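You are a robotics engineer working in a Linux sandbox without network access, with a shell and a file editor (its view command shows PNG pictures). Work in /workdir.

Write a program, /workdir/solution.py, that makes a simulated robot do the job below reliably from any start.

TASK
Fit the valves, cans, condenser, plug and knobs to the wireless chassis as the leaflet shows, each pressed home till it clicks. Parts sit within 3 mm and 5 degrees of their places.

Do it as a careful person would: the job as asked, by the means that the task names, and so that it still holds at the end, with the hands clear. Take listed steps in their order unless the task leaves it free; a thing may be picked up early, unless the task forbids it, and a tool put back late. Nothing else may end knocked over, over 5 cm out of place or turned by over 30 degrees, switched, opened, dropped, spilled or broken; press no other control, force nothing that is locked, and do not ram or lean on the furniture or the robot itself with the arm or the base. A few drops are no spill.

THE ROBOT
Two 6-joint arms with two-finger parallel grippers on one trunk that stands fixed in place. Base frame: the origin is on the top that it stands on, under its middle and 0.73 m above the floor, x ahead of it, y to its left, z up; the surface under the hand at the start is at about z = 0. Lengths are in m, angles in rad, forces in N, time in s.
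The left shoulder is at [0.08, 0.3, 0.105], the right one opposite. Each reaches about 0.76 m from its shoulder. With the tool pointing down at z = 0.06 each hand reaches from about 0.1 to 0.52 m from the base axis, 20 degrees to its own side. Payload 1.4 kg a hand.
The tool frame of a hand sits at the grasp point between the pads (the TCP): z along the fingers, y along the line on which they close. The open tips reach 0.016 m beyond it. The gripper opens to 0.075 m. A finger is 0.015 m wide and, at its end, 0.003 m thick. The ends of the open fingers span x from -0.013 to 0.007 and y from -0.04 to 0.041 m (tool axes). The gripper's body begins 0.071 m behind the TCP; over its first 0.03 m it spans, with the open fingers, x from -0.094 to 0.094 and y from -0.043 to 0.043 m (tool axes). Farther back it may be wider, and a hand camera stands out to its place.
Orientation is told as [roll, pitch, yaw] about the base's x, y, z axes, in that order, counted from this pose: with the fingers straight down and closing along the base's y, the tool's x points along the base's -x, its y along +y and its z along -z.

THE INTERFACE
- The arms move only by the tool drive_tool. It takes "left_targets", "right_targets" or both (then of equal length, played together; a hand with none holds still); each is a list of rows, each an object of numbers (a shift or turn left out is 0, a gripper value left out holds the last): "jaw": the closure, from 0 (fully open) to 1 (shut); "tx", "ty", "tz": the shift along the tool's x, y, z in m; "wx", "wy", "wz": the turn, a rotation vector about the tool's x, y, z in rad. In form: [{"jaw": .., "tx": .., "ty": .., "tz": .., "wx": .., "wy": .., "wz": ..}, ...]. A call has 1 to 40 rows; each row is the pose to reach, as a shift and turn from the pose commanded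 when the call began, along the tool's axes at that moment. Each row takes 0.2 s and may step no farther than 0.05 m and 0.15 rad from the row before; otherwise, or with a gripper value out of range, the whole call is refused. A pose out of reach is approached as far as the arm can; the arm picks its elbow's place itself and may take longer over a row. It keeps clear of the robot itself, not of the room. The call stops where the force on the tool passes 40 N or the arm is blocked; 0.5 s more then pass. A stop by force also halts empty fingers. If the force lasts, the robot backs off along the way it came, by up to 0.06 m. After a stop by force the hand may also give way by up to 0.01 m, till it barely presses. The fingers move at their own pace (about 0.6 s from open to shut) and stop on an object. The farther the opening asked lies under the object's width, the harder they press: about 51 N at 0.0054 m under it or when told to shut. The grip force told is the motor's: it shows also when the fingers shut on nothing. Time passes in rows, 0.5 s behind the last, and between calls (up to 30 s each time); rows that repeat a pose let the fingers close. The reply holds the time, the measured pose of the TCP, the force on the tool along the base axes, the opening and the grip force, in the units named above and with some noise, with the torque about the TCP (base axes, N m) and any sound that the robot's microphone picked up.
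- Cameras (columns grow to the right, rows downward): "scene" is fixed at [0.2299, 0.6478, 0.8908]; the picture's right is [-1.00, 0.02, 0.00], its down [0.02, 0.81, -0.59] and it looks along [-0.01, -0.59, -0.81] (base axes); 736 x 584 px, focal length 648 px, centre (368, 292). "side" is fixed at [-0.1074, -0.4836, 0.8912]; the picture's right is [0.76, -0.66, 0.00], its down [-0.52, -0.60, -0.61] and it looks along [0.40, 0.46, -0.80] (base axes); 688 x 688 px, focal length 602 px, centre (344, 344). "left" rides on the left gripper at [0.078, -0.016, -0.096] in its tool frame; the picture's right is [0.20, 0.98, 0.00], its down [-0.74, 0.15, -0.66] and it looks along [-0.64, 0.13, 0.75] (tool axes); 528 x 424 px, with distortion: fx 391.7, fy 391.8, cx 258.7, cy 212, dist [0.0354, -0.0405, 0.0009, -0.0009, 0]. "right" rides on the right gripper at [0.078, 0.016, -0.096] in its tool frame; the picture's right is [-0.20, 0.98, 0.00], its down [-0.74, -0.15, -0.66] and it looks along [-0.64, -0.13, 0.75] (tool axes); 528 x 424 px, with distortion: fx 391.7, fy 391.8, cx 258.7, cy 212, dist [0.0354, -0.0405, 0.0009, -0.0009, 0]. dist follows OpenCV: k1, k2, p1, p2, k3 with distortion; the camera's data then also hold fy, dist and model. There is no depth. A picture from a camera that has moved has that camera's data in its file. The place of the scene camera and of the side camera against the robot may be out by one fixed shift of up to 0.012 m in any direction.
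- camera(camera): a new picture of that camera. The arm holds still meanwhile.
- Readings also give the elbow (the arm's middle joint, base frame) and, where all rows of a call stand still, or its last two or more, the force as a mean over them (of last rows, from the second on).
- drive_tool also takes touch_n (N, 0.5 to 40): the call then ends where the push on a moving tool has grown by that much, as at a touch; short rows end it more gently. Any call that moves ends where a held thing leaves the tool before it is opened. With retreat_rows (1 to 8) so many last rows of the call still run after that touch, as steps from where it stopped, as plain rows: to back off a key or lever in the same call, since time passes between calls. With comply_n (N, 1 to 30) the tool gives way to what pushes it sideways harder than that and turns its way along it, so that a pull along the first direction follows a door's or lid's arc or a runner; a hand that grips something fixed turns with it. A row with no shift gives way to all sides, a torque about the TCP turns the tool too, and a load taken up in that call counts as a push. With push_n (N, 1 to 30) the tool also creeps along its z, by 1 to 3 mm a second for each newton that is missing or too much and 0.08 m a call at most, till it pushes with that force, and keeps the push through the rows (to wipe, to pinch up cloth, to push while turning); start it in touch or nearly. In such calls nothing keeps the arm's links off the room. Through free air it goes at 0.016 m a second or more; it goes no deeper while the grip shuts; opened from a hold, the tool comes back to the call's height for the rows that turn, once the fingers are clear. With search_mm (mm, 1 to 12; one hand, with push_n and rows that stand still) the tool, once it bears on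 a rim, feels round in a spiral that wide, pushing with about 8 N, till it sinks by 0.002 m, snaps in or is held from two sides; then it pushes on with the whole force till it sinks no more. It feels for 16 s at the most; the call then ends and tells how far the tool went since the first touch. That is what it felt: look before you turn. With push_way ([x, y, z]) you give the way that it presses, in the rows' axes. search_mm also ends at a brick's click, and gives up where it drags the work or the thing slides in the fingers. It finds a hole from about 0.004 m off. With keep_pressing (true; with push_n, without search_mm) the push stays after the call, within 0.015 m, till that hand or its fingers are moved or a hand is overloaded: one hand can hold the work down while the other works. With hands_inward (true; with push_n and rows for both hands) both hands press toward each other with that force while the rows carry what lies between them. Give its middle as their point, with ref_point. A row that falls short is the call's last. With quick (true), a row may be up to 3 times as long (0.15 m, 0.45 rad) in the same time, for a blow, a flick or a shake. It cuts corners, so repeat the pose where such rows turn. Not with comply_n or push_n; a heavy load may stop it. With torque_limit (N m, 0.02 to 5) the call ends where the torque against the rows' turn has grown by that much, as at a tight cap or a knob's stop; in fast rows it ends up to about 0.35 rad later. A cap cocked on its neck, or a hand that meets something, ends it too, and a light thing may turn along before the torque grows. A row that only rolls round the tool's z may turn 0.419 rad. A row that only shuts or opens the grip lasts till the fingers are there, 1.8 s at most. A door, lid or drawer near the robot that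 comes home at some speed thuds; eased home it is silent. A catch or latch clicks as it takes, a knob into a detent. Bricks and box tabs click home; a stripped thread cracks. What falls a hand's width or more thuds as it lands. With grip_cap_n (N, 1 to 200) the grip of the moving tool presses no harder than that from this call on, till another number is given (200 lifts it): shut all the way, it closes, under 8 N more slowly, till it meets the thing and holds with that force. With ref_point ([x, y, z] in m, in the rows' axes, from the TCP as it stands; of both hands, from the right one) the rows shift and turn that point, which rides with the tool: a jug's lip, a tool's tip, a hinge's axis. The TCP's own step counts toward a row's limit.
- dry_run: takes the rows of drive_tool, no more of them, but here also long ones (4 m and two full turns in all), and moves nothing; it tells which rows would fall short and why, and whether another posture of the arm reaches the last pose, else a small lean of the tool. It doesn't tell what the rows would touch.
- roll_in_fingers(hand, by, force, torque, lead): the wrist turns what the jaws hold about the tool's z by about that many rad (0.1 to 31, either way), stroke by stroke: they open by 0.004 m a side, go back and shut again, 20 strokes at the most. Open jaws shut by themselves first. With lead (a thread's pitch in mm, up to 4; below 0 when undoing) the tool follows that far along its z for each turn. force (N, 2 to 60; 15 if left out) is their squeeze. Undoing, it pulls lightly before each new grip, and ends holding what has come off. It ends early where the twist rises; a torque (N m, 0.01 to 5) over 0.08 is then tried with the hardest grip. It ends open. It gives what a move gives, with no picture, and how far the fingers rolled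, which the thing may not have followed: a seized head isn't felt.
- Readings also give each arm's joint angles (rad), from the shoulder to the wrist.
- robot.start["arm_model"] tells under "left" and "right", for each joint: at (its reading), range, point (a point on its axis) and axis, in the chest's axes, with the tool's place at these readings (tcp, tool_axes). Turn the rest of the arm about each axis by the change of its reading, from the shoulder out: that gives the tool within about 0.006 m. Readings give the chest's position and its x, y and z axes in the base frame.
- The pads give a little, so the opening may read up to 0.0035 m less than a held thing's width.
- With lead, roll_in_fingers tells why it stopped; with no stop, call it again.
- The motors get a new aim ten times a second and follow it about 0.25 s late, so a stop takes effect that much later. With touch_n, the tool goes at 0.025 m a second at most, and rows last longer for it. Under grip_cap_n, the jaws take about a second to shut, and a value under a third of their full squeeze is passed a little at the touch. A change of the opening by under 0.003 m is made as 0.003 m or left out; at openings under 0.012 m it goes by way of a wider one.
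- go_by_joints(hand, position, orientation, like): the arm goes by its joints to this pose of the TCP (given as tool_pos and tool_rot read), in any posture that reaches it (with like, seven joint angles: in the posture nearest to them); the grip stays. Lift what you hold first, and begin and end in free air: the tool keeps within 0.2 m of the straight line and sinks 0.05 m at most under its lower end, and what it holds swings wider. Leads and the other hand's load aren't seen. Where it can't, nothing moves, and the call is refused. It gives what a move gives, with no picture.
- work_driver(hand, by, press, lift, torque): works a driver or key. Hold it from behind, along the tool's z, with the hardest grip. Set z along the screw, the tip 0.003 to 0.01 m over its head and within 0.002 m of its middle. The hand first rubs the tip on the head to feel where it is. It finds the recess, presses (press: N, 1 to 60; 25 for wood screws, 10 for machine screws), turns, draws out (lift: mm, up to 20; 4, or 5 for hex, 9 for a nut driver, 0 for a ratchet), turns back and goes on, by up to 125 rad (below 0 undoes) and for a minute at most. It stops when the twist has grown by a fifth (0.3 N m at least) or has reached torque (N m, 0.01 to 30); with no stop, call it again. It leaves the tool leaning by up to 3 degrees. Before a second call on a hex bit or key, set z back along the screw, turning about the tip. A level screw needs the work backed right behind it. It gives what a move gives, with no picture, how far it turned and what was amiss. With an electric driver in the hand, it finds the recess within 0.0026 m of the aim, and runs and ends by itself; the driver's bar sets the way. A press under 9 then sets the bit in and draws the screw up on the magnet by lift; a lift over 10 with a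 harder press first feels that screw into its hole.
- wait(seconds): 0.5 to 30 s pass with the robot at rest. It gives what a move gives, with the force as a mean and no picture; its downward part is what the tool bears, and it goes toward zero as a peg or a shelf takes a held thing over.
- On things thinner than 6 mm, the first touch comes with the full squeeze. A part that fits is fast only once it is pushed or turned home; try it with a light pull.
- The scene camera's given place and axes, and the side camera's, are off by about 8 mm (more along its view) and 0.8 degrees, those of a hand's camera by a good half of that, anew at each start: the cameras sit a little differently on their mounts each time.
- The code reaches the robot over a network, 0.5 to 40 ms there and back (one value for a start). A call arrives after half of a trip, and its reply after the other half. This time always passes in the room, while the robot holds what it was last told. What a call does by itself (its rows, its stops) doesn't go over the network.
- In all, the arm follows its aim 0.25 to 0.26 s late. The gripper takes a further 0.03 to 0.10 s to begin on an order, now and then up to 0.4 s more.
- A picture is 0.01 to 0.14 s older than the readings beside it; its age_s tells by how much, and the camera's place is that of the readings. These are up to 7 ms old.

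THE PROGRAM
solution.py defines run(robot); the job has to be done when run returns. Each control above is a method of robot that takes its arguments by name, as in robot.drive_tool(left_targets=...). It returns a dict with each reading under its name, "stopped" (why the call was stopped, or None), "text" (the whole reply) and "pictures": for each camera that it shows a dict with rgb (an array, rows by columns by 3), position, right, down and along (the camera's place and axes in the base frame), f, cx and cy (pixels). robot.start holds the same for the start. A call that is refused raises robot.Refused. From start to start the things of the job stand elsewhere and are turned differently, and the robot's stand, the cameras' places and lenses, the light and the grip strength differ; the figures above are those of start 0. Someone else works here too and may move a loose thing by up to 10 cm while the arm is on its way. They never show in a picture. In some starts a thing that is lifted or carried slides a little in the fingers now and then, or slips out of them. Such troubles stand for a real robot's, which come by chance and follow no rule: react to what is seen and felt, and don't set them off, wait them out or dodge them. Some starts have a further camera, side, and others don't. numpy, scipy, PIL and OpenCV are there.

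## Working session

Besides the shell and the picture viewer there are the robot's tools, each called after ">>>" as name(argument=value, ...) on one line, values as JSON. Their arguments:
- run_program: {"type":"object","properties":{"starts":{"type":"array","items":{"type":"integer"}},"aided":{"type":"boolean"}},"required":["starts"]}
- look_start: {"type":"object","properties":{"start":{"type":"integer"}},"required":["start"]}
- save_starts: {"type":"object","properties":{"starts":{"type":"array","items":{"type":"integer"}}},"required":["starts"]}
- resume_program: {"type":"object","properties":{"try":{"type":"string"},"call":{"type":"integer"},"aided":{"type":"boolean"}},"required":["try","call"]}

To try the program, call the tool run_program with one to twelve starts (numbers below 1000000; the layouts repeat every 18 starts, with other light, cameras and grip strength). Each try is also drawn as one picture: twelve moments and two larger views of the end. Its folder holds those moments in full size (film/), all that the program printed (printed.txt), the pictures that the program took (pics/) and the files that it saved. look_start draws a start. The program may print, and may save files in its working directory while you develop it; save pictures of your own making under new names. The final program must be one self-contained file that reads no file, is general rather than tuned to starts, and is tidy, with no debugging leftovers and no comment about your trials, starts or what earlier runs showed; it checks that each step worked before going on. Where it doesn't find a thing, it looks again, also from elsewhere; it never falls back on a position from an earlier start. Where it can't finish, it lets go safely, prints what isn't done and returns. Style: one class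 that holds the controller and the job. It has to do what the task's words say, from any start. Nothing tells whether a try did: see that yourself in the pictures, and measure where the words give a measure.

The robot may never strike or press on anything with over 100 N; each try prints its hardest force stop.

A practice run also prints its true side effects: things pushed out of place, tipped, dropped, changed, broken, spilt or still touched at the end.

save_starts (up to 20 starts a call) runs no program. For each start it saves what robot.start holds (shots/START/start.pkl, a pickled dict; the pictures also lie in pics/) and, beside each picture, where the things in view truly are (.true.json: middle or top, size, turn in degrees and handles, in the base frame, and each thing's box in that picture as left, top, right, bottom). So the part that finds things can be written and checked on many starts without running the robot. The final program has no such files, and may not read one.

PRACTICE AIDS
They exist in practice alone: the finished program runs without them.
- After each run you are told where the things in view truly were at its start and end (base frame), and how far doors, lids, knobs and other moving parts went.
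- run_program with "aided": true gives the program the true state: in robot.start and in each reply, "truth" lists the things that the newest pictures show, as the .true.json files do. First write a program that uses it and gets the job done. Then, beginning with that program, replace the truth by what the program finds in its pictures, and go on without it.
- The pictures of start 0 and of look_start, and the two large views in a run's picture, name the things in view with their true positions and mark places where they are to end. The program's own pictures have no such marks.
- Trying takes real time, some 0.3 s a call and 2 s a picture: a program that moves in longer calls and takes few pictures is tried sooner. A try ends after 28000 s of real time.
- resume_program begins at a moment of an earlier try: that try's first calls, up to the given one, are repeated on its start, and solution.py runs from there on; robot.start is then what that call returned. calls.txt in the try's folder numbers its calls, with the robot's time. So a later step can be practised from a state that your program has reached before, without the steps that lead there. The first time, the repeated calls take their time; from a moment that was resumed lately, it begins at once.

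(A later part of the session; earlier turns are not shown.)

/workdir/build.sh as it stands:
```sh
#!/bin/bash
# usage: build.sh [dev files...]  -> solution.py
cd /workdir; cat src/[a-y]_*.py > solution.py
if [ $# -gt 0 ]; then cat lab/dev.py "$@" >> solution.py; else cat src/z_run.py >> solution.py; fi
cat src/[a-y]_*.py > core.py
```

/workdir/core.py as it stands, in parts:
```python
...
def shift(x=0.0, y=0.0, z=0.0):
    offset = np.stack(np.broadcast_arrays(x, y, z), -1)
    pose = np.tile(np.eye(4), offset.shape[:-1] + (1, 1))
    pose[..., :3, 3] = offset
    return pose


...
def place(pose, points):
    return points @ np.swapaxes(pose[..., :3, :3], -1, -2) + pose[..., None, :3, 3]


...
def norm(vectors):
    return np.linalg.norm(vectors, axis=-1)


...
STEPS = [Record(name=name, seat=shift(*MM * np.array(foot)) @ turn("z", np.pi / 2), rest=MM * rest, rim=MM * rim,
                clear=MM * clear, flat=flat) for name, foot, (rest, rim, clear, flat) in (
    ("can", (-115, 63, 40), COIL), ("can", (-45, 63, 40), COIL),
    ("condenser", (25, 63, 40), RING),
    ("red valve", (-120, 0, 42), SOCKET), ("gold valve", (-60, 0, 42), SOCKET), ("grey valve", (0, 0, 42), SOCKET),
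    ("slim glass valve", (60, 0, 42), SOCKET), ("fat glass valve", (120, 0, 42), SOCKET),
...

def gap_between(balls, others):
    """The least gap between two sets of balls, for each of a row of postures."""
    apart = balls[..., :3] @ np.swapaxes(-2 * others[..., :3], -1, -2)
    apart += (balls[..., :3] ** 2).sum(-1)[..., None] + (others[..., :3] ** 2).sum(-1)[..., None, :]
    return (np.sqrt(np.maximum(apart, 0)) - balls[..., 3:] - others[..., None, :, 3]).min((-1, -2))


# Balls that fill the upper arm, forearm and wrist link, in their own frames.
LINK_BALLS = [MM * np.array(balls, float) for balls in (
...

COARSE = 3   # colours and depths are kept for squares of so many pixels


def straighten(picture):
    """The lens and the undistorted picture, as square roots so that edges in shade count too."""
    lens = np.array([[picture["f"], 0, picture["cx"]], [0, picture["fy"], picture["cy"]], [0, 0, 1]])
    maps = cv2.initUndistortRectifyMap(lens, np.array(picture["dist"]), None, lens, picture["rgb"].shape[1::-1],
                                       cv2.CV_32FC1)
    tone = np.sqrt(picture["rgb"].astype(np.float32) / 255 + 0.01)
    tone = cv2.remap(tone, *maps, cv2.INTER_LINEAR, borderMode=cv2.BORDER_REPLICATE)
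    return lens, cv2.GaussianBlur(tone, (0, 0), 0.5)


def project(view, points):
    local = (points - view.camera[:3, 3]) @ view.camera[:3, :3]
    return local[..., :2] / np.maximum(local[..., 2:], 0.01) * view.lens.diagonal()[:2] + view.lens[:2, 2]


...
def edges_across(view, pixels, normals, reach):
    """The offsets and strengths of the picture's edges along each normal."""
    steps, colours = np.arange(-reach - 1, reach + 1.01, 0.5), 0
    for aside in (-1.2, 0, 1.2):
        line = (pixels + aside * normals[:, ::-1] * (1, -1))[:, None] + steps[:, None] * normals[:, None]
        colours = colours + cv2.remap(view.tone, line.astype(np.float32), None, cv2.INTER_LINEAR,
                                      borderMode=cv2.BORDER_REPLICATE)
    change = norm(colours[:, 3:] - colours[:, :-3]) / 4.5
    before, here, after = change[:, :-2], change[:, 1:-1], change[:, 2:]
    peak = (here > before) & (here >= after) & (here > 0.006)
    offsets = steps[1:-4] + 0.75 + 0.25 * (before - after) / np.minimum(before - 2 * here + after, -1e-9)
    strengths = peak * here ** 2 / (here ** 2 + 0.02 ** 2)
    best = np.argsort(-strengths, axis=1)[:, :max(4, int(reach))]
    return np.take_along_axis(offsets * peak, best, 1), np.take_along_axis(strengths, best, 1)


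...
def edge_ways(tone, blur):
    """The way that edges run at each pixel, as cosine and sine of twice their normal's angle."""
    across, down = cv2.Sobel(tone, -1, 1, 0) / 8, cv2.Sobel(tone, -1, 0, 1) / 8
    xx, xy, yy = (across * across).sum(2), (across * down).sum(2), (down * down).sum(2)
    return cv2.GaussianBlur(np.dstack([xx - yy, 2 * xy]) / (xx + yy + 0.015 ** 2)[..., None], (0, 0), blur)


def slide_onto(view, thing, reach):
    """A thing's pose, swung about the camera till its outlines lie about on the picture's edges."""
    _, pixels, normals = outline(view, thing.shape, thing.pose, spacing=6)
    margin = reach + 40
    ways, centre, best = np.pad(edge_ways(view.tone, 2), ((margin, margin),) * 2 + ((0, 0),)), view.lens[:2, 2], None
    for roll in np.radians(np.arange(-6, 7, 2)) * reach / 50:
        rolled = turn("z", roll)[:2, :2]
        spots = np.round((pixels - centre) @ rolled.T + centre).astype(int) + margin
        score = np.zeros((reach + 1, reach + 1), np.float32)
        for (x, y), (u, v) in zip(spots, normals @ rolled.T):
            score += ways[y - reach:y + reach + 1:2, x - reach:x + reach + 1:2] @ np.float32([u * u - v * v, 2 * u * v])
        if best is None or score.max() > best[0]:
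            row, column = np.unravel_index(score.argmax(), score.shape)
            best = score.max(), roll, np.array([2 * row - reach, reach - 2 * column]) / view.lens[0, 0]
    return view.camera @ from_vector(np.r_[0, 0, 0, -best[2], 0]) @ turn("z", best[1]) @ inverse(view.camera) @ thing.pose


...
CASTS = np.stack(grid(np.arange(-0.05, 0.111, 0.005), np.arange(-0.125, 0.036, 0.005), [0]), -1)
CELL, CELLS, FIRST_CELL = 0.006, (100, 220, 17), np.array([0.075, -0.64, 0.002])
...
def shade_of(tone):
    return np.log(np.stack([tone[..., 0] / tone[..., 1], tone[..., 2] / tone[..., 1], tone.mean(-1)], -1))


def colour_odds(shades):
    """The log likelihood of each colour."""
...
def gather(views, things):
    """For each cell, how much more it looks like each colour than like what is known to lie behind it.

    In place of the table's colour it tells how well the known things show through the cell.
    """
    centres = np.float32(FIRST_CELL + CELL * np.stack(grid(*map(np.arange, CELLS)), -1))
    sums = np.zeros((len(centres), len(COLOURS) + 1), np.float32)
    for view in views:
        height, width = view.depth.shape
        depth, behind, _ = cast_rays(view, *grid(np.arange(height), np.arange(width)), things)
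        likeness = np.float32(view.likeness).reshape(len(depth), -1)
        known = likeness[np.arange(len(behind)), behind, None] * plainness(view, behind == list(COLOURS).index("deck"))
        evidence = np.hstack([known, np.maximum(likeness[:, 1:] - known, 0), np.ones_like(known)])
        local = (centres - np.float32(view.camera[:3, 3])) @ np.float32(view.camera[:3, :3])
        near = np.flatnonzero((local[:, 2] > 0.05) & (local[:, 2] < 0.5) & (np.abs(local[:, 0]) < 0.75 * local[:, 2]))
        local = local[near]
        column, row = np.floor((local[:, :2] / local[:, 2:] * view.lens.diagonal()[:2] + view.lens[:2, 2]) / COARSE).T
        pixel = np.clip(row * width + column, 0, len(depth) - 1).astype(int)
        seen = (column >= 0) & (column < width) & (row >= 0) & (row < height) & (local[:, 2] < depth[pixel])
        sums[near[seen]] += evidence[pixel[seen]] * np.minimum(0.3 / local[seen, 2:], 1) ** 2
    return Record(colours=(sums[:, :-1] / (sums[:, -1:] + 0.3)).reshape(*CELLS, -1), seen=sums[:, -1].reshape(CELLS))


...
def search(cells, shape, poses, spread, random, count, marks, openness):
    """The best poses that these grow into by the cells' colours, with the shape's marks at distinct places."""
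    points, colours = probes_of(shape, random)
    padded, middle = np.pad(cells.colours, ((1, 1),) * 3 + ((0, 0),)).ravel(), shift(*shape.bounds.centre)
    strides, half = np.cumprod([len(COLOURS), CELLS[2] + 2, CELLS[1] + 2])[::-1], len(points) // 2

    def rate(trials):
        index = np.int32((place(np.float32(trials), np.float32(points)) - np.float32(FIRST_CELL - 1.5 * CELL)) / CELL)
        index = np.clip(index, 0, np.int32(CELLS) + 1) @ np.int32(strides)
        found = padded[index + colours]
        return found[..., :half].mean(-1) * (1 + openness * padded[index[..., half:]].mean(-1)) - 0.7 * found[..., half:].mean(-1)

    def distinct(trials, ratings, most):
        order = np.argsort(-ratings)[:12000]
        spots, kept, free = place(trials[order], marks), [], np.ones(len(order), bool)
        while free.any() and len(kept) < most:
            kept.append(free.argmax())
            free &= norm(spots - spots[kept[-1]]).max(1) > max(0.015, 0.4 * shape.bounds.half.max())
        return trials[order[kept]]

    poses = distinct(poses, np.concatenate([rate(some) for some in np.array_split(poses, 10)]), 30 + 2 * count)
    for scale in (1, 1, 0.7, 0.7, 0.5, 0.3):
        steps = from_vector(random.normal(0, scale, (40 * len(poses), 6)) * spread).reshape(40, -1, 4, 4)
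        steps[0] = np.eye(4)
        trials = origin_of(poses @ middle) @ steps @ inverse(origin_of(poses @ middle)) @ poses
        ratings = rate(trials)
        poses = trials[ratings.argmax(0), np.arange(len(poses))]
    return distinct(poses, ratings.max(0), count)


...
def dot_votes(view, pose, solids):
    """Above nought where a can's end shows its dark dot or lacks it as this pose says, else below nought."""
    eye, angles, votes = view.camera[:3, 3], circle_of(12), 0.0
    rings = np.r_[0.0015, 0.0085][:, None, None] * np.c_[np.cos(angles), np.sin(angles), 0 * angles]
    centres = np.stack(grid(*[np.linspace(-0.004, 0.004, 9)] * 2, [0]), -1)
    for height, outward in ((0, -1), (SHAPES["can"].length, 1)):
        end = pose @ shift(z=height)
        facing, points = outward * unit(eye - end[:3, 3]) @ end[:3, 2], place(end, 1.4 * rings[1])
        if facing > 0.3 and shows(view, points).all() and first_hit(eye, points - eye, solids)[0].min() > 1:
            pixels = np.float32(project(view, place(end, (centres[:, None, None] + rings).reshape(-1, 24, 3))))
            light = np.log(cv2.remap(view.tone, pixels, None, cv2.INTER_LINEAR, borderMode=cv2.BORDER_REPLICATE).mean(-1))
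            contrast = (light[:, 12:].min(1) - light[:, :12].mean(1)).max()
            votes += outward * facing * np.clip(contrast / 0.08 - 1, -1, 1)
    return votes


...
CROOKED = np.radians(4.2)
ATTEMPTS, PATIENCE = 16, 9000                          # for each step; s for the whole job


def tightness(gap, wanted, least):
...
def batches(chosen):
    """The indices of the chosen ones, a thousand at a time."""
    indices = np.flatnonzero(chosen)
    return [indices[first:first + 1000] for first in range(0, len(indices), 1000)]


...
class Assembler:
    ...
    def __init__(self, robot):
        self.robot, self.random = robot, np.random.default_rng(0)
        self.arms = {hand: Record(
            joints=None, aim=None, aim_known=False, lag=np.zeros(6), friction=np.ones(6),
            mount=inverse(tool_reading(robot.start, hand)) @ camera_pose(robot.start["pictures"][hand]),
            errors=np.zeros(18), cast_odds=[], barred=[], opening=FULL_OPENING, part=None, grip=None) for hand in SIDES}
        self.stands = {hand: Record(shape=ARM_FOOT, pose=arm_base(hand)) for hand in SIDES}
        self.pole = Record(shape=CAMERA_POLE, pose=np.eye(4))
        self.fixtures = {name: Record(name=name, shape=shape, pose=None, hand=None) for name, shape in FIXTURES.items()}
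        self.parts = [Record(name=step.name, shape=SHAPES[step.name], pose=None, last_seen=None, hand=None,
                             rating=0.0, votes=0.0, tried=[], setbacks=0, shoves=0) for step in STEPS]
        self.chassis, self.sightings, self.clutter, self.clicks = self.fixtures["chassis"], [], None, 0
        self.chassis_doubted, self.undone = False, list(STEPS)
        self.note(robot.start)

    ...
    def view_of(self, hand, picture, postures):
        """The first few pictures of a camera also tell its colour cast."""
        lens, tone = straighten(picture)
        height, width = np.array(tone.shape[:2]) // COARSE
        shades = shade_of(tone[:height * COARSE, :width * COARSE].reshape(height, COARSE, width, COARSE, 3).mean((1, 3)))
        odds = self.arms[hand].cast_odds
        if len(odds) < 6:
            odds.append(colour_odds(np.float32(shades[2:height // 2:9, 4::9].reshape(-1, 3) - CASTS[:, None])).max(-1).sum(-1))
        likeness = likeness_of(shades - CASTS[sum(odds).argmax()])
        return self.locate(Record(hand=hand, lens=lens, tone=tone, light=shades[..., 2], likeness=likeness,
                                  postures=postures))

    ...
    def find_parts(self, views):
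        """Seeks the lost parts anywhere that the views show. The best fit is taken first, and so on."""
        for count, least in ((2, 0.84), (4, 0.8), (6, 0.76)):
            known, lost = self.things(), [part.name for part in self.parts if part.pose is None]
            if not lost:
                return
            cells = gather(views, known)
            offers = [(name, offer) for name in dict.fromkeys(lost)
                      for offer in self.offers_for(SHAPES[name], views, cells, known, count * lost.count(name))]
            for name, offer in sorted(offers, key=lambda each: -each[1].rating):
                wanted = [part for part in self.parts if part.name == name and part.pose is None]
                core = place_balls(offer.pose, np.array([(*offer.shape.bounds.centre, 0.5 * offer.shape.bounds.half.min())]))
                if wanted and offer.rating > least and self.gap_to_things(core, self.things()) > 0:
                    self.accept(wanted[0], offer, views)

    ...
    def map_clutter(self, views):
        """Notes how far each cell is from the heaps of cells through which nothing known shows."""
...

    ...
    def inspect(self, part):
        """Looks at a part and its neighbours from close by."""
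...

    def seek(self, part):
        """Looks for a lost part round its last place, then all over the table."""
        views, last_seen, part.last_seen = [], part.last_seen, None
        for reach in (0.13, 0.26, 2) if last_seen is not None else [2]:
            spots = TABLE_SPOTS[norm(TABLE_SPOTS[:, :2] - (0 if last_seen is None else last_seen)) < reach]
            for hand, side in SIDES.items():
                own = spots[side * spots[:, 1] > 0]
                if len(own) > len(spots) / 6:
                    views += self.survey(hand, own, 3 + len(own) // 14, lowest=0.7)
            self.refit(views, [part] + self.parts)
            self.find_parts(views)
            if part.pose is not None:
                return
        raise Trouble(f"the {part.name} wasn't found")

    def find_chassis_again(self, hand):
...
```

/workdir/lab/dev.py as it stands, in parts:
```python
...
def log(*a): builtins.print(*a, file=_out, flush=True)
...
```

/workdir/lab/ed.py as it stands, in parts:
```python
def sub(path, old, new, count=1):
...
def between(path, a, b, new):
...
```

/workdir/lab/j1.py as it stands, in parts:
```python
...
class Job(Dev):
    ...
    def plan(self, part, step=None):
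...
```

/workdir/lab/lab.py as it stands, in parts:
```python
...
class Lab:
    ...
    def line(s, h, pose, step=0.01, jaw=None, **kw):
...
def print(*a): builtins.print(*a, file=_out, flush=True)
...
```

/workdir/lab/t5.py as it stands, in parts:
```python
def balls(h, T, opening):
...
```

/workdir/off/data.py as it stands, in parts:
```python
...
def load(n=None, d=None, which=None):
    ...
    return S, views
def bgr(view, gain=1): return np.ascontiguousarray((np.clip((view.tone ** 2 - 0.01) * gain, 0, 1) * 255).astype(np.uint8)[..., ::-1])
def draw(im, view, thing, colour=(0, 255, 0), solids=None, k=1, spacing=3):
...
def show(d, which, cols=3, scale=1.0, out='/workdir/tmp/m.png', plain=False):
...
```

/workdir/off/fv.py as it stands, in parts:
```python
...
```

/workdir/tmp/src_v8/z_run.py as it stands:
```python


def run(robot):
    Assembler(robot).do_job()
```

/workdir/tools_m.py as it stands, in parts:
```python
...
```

```bash
cd /workdir; awk '$1+0>1276 && $1+0<1345' runs/033_start65/out.txt | grep -E "against" | cut -c1-170; echo; for s in 62 67; do grep -E "accept can|LOSE can" runs/033_start$s/out.txt | sed -n 5,9p | cut -c1-130; echo; done; cd off; cat > tr.py <<'E'
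import sys,glob,pickle,numpy as np
d=sorted(glob.glob('/workdir/runs/'+sys.argv[1]+'*'))[-1]; L=pickle.load(open(d+'/log.pkl','rb')); last=None
for i,v in enumerate(L['views']):
    t=[(x['centre'],x.get('tilt')) for x in v['truth'] or [] if sys.argv[2] in x['name']]
    if t and int(sys.argv[3])<=i<=int(sys.argv[4]): print(i,v['time'],t)
E
python3 tr.py 033_start62 "red valve" 98 110; python3 tr.py 033_start62 "can" 40 52;python3 tr.py 033_start67 "can" 40 52
```

```text
1283.5  1836 c580    part against seat [-1.5 0.5 47.3 mm | 0.4 0.7 -0.2 deg] ('TRUE', [-0.1, 0.4, 46.0], 0, 0.088, 90)
1286.7  1841 c582     part against seat [-2.3 -0.0 17.4 mm | 0.4 0.3 -0.4 deg] ('TRUE', [0.1, 1.4, 15.0], 0, 0.057, 90)
1294.9  1855 c589     part against seat [-0.4 5.7 12.5 mm | -0.1 -0.8 -0.5 deg] ('TRUE', [4.8, -1.2, 10.0], 1, 0.052, 91)
1298.3  1862 c591    part against seat [-1.0 1.4 14.7 mm | 0.5 0.0 0.1 deg] ('TRUE', [2.2, 2.1, 15.0], 3, 0.056, 91)
1307.7  1880 c599     part against seat [-3.0 1.0 6.4 mm | 0.8 2.0 -0.3 deg] ('TRUE', [1.2, 2.2, 6.0], 3, 0.047, 91)
1310.3  1886 c601     part against seat [-4.0 1.1 6.4 mm | 1.1 6.1 -0.3 deg] ('TRUE', [0.9, 0.3, 6.0], 1, 0.048, 91)
1313.8  1895 c603    part against seat [2.5 -1.6 14.3 mm | -1.0 -3.7 0.0 deg] ('TRUE', [0.1, 1.4, 15.0], 6, 0.054, 91)
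1325.7  1921 c613     part against seat [-4.0 0.9 7.0 mm | 0.3 3.7 -0.0 deg] ('TRUE', [1.1, 1.3, 7.0], 2, 0.048, 91)
1328.8  1929 c615    part against seat [1.2 -0.2 15.3 mm | -0.8 -3.9 0.6 deg] ('TRUE', [1.2, 2.2, 15.0], 6, 0.055, 92)
1341.0  1953 c625     part against seat [-3.1 0.8 7.2 mm | 0.3 2.4 -0.2 deg] ('TRUE', [1.1, 1.3, 7.0], 2, 0.048, 91)
1343.7  1960 c627     part against seat [-2.9 1.0 6.7 mm | 0.7 3.6 -0.4 deg] ('TRUE', [0.9, 0.3, 6.0], 1, 0.048, 91)

 275.6   615 c70    LOSE can None
 275.6   616 c70    accept can rating 0.87 [ 0.3878 -0.2287  0.029 ] tilt 90 votes 1.2 moved 2.0
 302.8   636 c78    accept can rating 0.90 [ 0.3879 -0.227   0.029 ] tilt 90 votes 1.6 moved 1.7
 302.8   639 c78     accept can rating 0.87 [ 0.3768 -0.1605  0.0291] tilt 90 votes 0.7 
 320.4   651 c82    accept can rating 0.90 [ 0.3756 -0.1605  0.0291] tilt 90 votes 1.1 moved 1.2

 271.6   633 c70    LOSE can None
 301.0   655 c77    accept can rating 0.91 [ 0.4278 -0.1694  0.036 ] tilt 0 votes 10.8 moved 0.8
 301.0   657 c77     accept can rating 0.89 [ 0.4232 -0.2907  0.0291] tilt 90 votes 1.2 
 314.5   668 c80    accept can rating 0.90 [ 0.423  -0.2903  0.0296] tilt 92 votes 1.9 moved 0.7
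 443.7   818 c142    accept can rating 0.91 [ 0.4274 -0.1684  0.036 ] tilt 0 votes 13.4 moved 1.1

98 686.0 [([0.556, 0.385, 0.093], 89)]
99 696.1 [([0.138, 0.059, 0.041], 89)]
100 715.1 [([0.131, 0.065, 0.015], 90)]
101 719.1 [([0.131, 0.065, 0.015], 90)]
102 725.3 [([0.131, 0.065, 0.015], 90)]
103 727.5 [([0.131, 0.065, 0.015], 90)]
104 735.2 [([0.131, 0.065, 0.015], 90)]
105 739.1 [([0.131, 0.065, 0.015], 90)]
106 747.9 [([0.131, 0.065, 0.015], 90)]
107 756.3 [([0.131, 0.065, 0.015], 90)]
108 759.9 [([0.131, 0.065, 0.015], 90)]
109 770.3 [([0.131, 0.065, 0.015], 90)]
110 776.8 [([0.131, 0.065, 0.015], 90)]
40 275.6 [([0.381, -0.163, 0.029], 90), ([0.391, -0.23, 0.029], 90)]
41 278.5 [([0.381, -0.163, 0.029], 90), ([0.391, -0.23, 0.029], 90)]
42 284.8 [([0.381, -0.163, 0.029], 90), ([0.391, -0.23, 0.029], 90)]
43 287.6 [([0.381, -0.163, 0.029], 90), ([0.391, -0.23, 0.029], 90)]
44 292.2 [([0.381, -0.163, 0.029], 90), ([0.391, -0.23, 0.029], 90)]
45 302.8 [([0.381, -0.163, 0.029], 90), ([0.391, -0.23, 0.029], 90)]
46 308.1 [([0.381, -0.163, 0.029], 90), ([0.391, -0.23, 0.029], 90)]
47 315.9 [([0.381, -0.163, 0.029], 90), ([0.391, -0.23, 0.029], 90)]
48 320.4 [([0.381, -0.163, 0.029], 90), ([0.391, -0.23, 0.029], 90)]
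49 330.5 [([0.381, -0.163, 0.029], 90), ([0.391, -0.23, 0.029], 90)]
50 332.4 [([0.381, -0.163, 0.029], 90), ([0.391, -0.23, 0.029], 90)]
51 341.3 [([0.381, -0.163, 0.096], 90), ([0.39, -0.227, 0.029], 90)]
52 348.5 [([0.409, -0.138, 0.162], 78), ([0.39, -0.227, 0.029], 90)]
40 271.6 [([0.415, -0.163, 0.036], 0), ([0.412, -0.284, 0.029], 90)]
41 276.7 [([0.415, -0.163, 0.036], 0), ([0.412, -0.284, 0.029], 90)]
42 281.1 [([0.415, -0.163, 0.036], 0), ([0.412, -0.284, 0.029], 90)]
43 285.5 [([0.415, -0.163, 0.036], 0), ([0.412, -0.284, 0.029], 90)]
44 297.4 [([0.415, -0.163, 0.036], 0), ([0.412, -0.284, 0.029], 90)]
45 301.0 [([0.415, -0.163, 0.036], 0), ([0.412, -0.284, 0.029], 90)]
46 306.1 [([0.415, -0.163, 0.036], 0), ([0.412, -0.284, 0.029], 90)]
47 310.7 [([0.415, -0.163, 0.036], 0), ([0.412, -0.284, 0.029], 90)]
48 314.5 [([0.415, -0.163, 0.036], 0), ([0.412, -0.284, 0.029], 90)]
49 330.5 [([0.415, -0.163, 0.036], 0), ([0.412, -0.284, 0.029], 90)]
50 333.5 [([0.415, -0.163, 0.036], 0), ([0.412, -0.284, 0.029], 90)]
51 343.8 [([0.415, -0.163, 0.036], 0), ([0.413, -0.284, 0.107], 90)]
52 349.7 [([0.415, -0.163, 0.036], 0), ([0.299, -0.041, 0.17], 67)]
```

```bash
cd /workdir; cp src/* tmp/src_v8/; cp core.py tmp/core_old.py; python3 - <<'E'
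import sys; sys.path.insert(0,'/workdir/lab')
from ed import *
between('a_', 'def gap_between(balls, others):', '# Balls that fill the upper arm', '''@functools.partial(np.vectorize, otypes=[float], signature="(m,k),(n,k)->()")
def gap_between(balls, others):
    """The least gap between two sets of balls, for each of a row of postures."""
    return (cdist(balls[:, :3], others[:, :3]) - balls[:, 3:] - others[:, 3]).min()


''')
sub('b_v', '''COARSE = 3   # colours and depths are kept for squares of so many pixels
''', '''COARSE = 3                  # colours and depths are kept for squares of so many pixels
WHITE = np.float32(60000)   # tones are kept as whole numbers, which take less memory
''')
sub('b_v', '''    return lens, cv2.GaussianBlur(tone, (0, 0), 0.5)
''', '''    return lens, np.uint16(WHITE * cv2.GaussianBlur(tone, (0, 0), 0.5))


def tones_at(view, pixels):
    return cv2.remap(view.tone, np.float32(pixels), None, cv2.INTER_LINEAR, borderMode=cv2.BORDER_REPLICATE) / WHITE
''')
sub('b_v', '''        colours = colours + cv2.remap(view.tone, line.astype(np.float32), None, cv2.INTER_LINEAR,
                                      borderMode=cv2.BORDER_REPLICATE)
''', '''        colours = colours + tones_at(view, line)
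''')
sub('b_v', '''    ways, centre, best = np.pad(edge_ways(view.tone, 2), ((margin, margin),) * 2 + ((0, 0),)), view.lens[:2, 2], None
''', '''    ways = np.pad(edge_ways(view.tone / WHITE, 2), ((margin, margin),) * 2 + ((0, 0),))
    centre, best = view.lens[:2, 2], None
''')
sub('b_w', '''            pixels = np.float32(project(view, place(end, (centres[:, None, None] + rings).reshape(-1, 24, 3))))
            light = np.log(cv2.remap(view.tone, pixels, None, cv2.INTER_LINEAR, borderMode=cv2.BORDER_REPLICATE).mean(-1))
''', '''            pixels = project(view, place(end, (centres[:, None, None] + rings).reshape(-1, 24, 3)))
            light = np.log(tones_at(view, pixels).mean(-1))
''')
sub('b_w', '''        sums[near[seen]] += evidence[pixel[seen]] * np.minimum(0.3 / local[seen, 2:], 1) ** 2
    return Record(colours=(sums[:, :-1] / (sums[:, -1:] + 0.3)).reshape(*CELLS, -1), seen=sums[:, -1].reshape(CELLS))
''', '''        for some in np.array_split(np.flatnonzero(seen), 10):
            sums[near[some]] += evidence[pixel[some]] * np.minimum(0.3 / local[some, 2:], 1) ** 2
    sums[:, :-1] /= sums[:, -1:] + 0.3
    return Record(colours=np.float16(sums[:, :-1]).reshape(*CELLS, -1), seen=sums[:, -1].reshape(CELLS).copy())
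''')
sub('b_w', '''        found = padded[index + colours]
        return found[..., :half].mean(-1) * (1 + openness * padded[index[..., half:]].mean(-1)) - 0.7 * found[..., half:].mean(-1)
''', '''        found, clear = np.float32(padded[index + colours]), np.float32(padded[index[..., half:]])
        return found[..., :half].mean(-1) * (1 + openness * clear.mean(-1)) - 0.7 * found[..., half:].mean(-1)
''')
sub('b_w', 'np.array_split(poses, 10)]', 'np.array_split(poses, 40)]')
sub('b_x', '''    """The indices of the chosen ones, a thousand at a time."""
    indices = np.flatnonzero(chosen)
    return [indices[first:first + 1000] for first in range(0, len(indices), 1000)]
''', '''    """The indices of the chosen ones, so many at a time as take little memory."""
    indices = np.flatnonzero(chosen)
    return [indices[first:first + 200] for first in range(0, len(indices), 200)]
''')
sub('d_', '''        shades = shade_of(tone[:height * COARSE, :width * COARSE].reshape(height, COARSE, width, COARSE, 3).mean((1, 3)))
''', '''        squares = tone[:height * COARSE, :width * COARSE].reshape(height, COARSE, width, COARSE, 3)
        shades = shade_of((squares / WHITE).mean((1, 3)))
''')
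sub('d_', 'light=shades[..., 2], likeness=likeness,', 'light=shades[..., 2].copy(), likeness=likeness,')
E
grep -n "tone" src/*.py off/data.py | grep -v "def \|#" | cut -c1-170
sed -i 's|(view.tone \*\* 2 - 0.01)|((view.tone / WHITE) ** 2 - 0.01)|' off/data.py
./build.sh lab/j1.py; cd off; OMP_NUM_THREADS=1 python3 mem.py
```

```text
src/b_vision.py:14:    tone = np.sqrt(picture["rgb"].astype(np.float32) / 255 + 0.01)
src/b_vision.py:15:    tone = cv2.remap(tone, *maps, cv2.INTER_LINEAR, borderMode=cv2.BORDER_REPLICATE)
src/b_vision.py:16:    return lens, np.uint16(WHITE * cv2.GaussianBlur(tone, (0, 0), 0.5))
src/b_vision.py:20:    return cv2.remap(view.tone, np.float32(pixels), None, cv2.INTER_LINEAR, borderMode=cv2.BORDER_REPLICATE) / WHITE
src/b_vision.py:80:    inside = ((pixels > 4) & (pixels < np.subtract(view.tone.shape[1::-1], 4))).all(-1)
src/b_vision.py:112:        colours = colours + tones_at(view, line)
src/b_vision.py:164:    across, down = cv2.Sobel(tone, -1, 1, 0) / 8, cv2.Sobel(tone, -1, 0, 1) / 8
src/b_vision.py:173:    ways = np.pad(edge_ways(view.tone / WHITE, 2), ((margin, margin),) * 2 + ((0, 0),))
src/b_wfind.py:18:    return np.log(np.stack([tone[..., 0] / tone[..., 1], tone[..., 2] / tone[..., 1], tone.mean(-1)], -1))
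src/b_wfind.py:159:            light = np.log(tones_at(view, pixels).mean(-1))
src/d_scene.py:11:        lens, tone = straighten(picture)
src/d_scene.py:12:        height, width = np.array(tone.shape[:2]) // COARSE
src/d_scene.py:13:        squares = tone[:height * COARSE, :width * COARSE].reshape(height, COARSE, width, COARSE, 3)
src/d_scene.py:19:        return self.locate(Record(hand=hand, lens=lens, tone=tone, light=shades[..., 2].copy(), likeness=likeness,
imports (93, 93)
load           kept  114 peak+  146  rss/max (276, 302) 2.9 s
gather         kept   12 peak+   52  rss/max (294, 320) 1.1 s
fixture        kept    0 peak+   30  rss/max (314, 320) 3.7 s
find           kept    0 peak+   65  rss/max (265, 335) 94.0 s
clutter        kept    2 peak+   52  rss/max (268, 335) 1.2 s
grips          kept    0 peak+   32  rss/max (268, 335) 0.1 s
plan           kept    1 peak+  127  rss/max (294, 387) 5.5 s
plan plug      kept    1 peak+   31  rss/max (294, 387) 2.1 s
plan can       kept    0 peak+  128  rss/max (294, 388) 5.0 s
shoves         kept    0 peak+  127  rss/max (268, 388) 6.1 s
survey         kept    0 peak+   17  rss/max (268, 388) 0.5 s
```

```bash
cd /workdir; python3 - <<'E'
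import sys; sys.path.insert(0,'/workdir/lab')
from ed import *
sub('d_', '''            odds.append(colour_odds(np.float32(shades[2:height // 2:9, 4::9].reshape(-1, 3) - CASTS[:, None])).max(-1).sum(-1))
''', '''            odds.append(sum(colour_odds(shade - CASTS).max(-1) for shade in shades[2:height // 2:9, 4::9].reshape(-1, 3)))
''')
E
./build.sh lab/j1.py; cd off; OMP_NUM_THREADS=1 python3 mem.py | sed -n '2,4p;7p'
cat > eq.py <<'E'
import sys,time
sys.path.insert(0,'/workdir')
if sys.argv[1]=='old':
    sys.path.insert(0,'/workdir/tmp'); import core_old; sys.modules['core']=core_old
from data import *
d=sorted(glob.glob('/workdir/runs/033_start67'))[-1]
S,V=load(d=d,which=range(40)); t=time.time()
print([int(sum(a.cast_odds).argmax()) for a in S.arms.values()])
S.find_parts(V); S.map_clutter(V)
for p in S.parts: print(p.name, None if p.pose is None else (1000*(p.pose@shift(z=p.shape.length/2))[:3,3]).round(1), round(p.rating,3), round(p.votes,1))
print('clutter',(S.clutter<0).sum(),time.time()-t); t=time.time()
for k in (0,3,8,9): P=S.plan(S.parts[k],STEPS[k]); print(k,P.hand,round(P.cost,2),P.first)
print(time.time()-t)
E
OMP_NUM_THREADS=1 python3 eq.py old > /tmp/a0 2>&1 & OMP_NUM_THREADS=1 python3 eq.py new > /tmp/a1 2>&1; wait; paste /tmp/a0 /tmp/a1 | column -t -s$'\t'
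```

```text
load           kept  114 peak+  124  rss/max (277, 277) 2.8 s
gather         kept   12 peak+   52  rss/max (301, 325) 1.1 s
fixture        kept    0 peak+   30  rss/max (309, 325) 3.5 s
plan           kept    1 peak+   49  rss/max (287, 325) 5.1 sbash: column: command not found
```

```bash
cd /workdir/off; OMP_NUM_THREADS=1 python3 fv.py 033_start67 0.642,0.285,0.031 0 200 0.08; cd ..; grep -h "accept" runs/02[4-9]*/out.txt runs/03*/out.txt | python3 -c "
import sys,re,numpy as np
R=[]
for l in sys.stdin:
    m=re.search(r'accept (.*) rating (\S+) \[ *(\S+) +(\S+) +([-\d.]+) *\]',l)
    if m: R.append((m[1],float(m[2]),float(m[3]),float(m[4]),float(m[5]),'moved' in l))
for first in (0,1):
    r=np.array([x[1:5] for x in R if x[5]!=first]); print(len(r),np.percentile(r[:,0],[0,1,5,50]),r[:,1:].min(0),r[:,1:].max(0))
print(sorted([x for x in R if x[1]<0.83],key=lambda x:x[1])[:25])
"
```

```text
[106, 108, 120]
1656 [0.72 0.83 0.86 0.91] [ 0.1235 -0.4399  0.0067] [0.5544 0.4685 0.083 ]
634 [0.8    0.8133 0.85   0.9   ] [ 0.1244 -0.44    0.0068] [0.5539 0.4682 0.0831]
[('can', 0.72, 0.4784, -0.2278, 0.0191, True), ('can', 0.75, 0.5065, -0.0834, 0.0229, True), ('red valve', 0.76, 0.2952, 0.2828, 0.0229, True), ('condenser', 0.79, 0.5064, -0.3725, 0.0153, True), ('can', 0.8, 0.5386, -0.44, 0.0192, False), ('can', 0.8, 0.5387, -0.4398, 0.0191, True), ('condenser', 0.8, 0.5078, -0.3735, 0.0155, True), ('gold valve', 0.8, 0.3859, 0.3934, 0.0173, False), ('gold valve', 0.8, 0.3847, 0.3928, 0.0176, True), ('cream knob', 0.8, 0.3472, -0.1416, 0.0576, True), ('condenser', 0.8, 0.4575, -0.2599, 0.0154, False), ('can', 0.81, 0.5539, -0.3556, 0.0243, False), ('condenser', 0.81, 0.5062, -0.3724, 0.0154, False), ('condenser', 0.81, 0.5071, -0.3728, 0.0153, True), ('grey valve',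 0.81, 0.3626, 0.3864, 0.0251, False), ('red valve', 0.81, 0.3, 0.3976, 0.0167, False), ('plug', 0.82, 0.466, -0.3606, 0.0138, False), ('plug', 0.82, 0.4658, -0.3592, 0.0148, True), ('can', 0.82, 0.5011, -0.2393, 0.019, True), ('can', 0.82, 0.4984, -0.3278, 0.0192, False), ('can', 0.82, 0.4992, -0.3277, 0.0193, True), ('can', 0.82, 0.4766, -0.227, 0.0191, False), ('brown knob', 0.82, 0.2647, -0.2557, 0.0204, False), ('brown knob', 0.82, 0.2637, -0.2551, 0.0203, True)]
```

View /workdir/tmp/m.png

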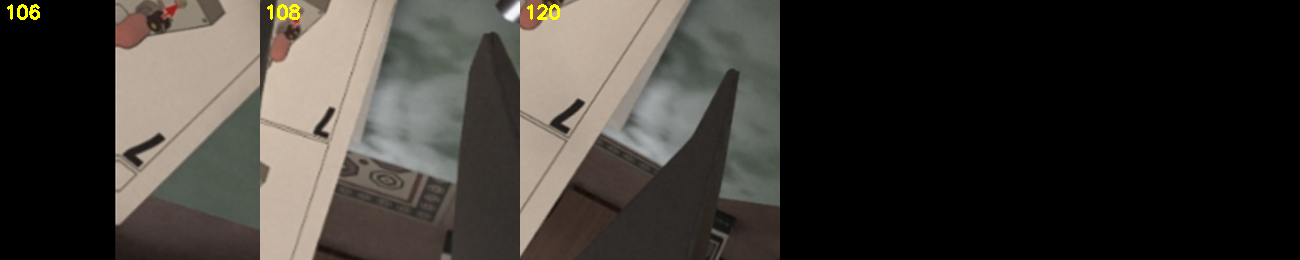

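```bash
cd /workdir; python3 - <<'E'
import sys; sys.path.insert(0,'/workdir/lab')
from ed import *
sub('d_', '''        """Seeks the lost parts anywhere that the views show. The best fit is taken first, and so on."""
        for count, least in ((2, 0.84), (4, 0.8), (6, 0.76)):
''', '''        """Seeks the lost parts anywhere that the views show. The best fits are taken first, poor ones after a long search."""
        offers = []
        for count, least in ((2, 0.85), (4, 0.85), (6, 0.76)):
''')
sub('d_', '''            offers = [(name, offer) for name in dict.fromkeys(lost)
                      for offer in''', '''            offers += [(name, offer) for name in dict.fromkeys(lost)
                       for offer in''')
sub('f_', '''            if part.pose is not None:
                self.inspect(part)
            for other in [part, *self.parts]:
''', '''            part.visits += 1
            if part.visits % DOUBT == 0:
                part.pose = None
            if part.pose is not None:
                self.inspect(part)
            for other in [part, *self.parts]:
''')
sub('b_x', '''ATTEMPTS, PATIENCE = 16, 9000                          # for each step; s for the whole job
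''', '''ATTEMPTS, PATIENCE = 16, 9000                          # for each step; s for the whole job
DOUBT = 7                                              # after so many tries a part is sought afresh
''')
sub('c_', 'rating=0.0, votes=0.0, tried=[], setbacks=0, shoves=0)', 'rating=0.0, votes=0.0, tried=[], visits=0, setbacks=0, shoves=0)')
E
./build.sh lab/j1.py; cd off; cat > fs.py <<'E'
from data import *
import time
for d in sys.argv[1:]:
    d=sorted(glob.glob('/workdir/runs/'+d))[-1]; L=pickle.load(open(d+'/log.pkl','rb'))
    n=next(i for i,v in enumerate(L['views']) if v['time']>float([l for l in open(d+'/out.txt') if 'FIND_PARTS' in l][0].split()[0])+0.01)
    S,V=load(d=d,which=range(n)); t=time.time(); S.random=np.random.default_rng(5)
    for v in V: S.sightings=[]
    S.find_parts(V); T=[x for v in L['views'][:n] for x in v['truth'] or []]; bad=[]
    for p in S.parts:
        if p.pose is None: bad.append((p.name,None)); continue
        m=(p.pose@shift(z=p.shape.length/2))[:3,3]; e=min(norm(m-x['centre']) for x in T if p.name.split()[0] in x['name'] and p.name.split()[-1] in x['name'])
        if e>0.03: bad.append((p.name,m,round(p.rating,2)))
    print(d[-11:],n,'%.0f s'%(time.time()-t),'least %.2f'%min(p.rating for p in S.parts),bad,flush=True)
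E
(OMP_NUM_THREADS=1 python3 fs.py 033_start67 033_start56 033_start59 033_start62 033_start64 032_start36 032_start37 032_start39 > /tmp/a0 2>&1 & OMP_NUM_THREADS=1 python3 fs.py 033_start65 033_start66 033_start71 032_start42 032_start45 032_start46 032_start48 032_start52 > /tmp/a1 2>&1; wait; cat /tmp/a0 /tmp/a1)
```

```text
033_start67 38 28 s least 0.88 []
033_start56 38 29 s least 0.87 []
033_start59 38 45 s least 0.81 []
033_start62 38 35 s least 0.86 []
033_start64 38 34 s least 0.00 [('slim glass valve', None)]
032_start36 41 25 s least 0.83 []
032_start37 38 39 s least 0.87 []
032_start39 38 22 s least 0.86 []
033_start65 38 28 s least 0.84 []
033_start66 38 23 s least 0.87 []
033_start71 38 33 s least 0.82 []
032_start42 38 39 s least 0.85 []
032_start45 38 29 s least 0.83 []
032_start46 38 36 s least 0.85 []
032_start48 41 23 s least 0.85 []
032_start52 39 31 s least 0.88 []
```

```bash
cd /workdir; mkdir -p tmp/src_v9; cp src/* tmp/src_v9/; ./build.sh lab/j1.py; python3 -m py_compile solution.py
```

```text
(no output)
```

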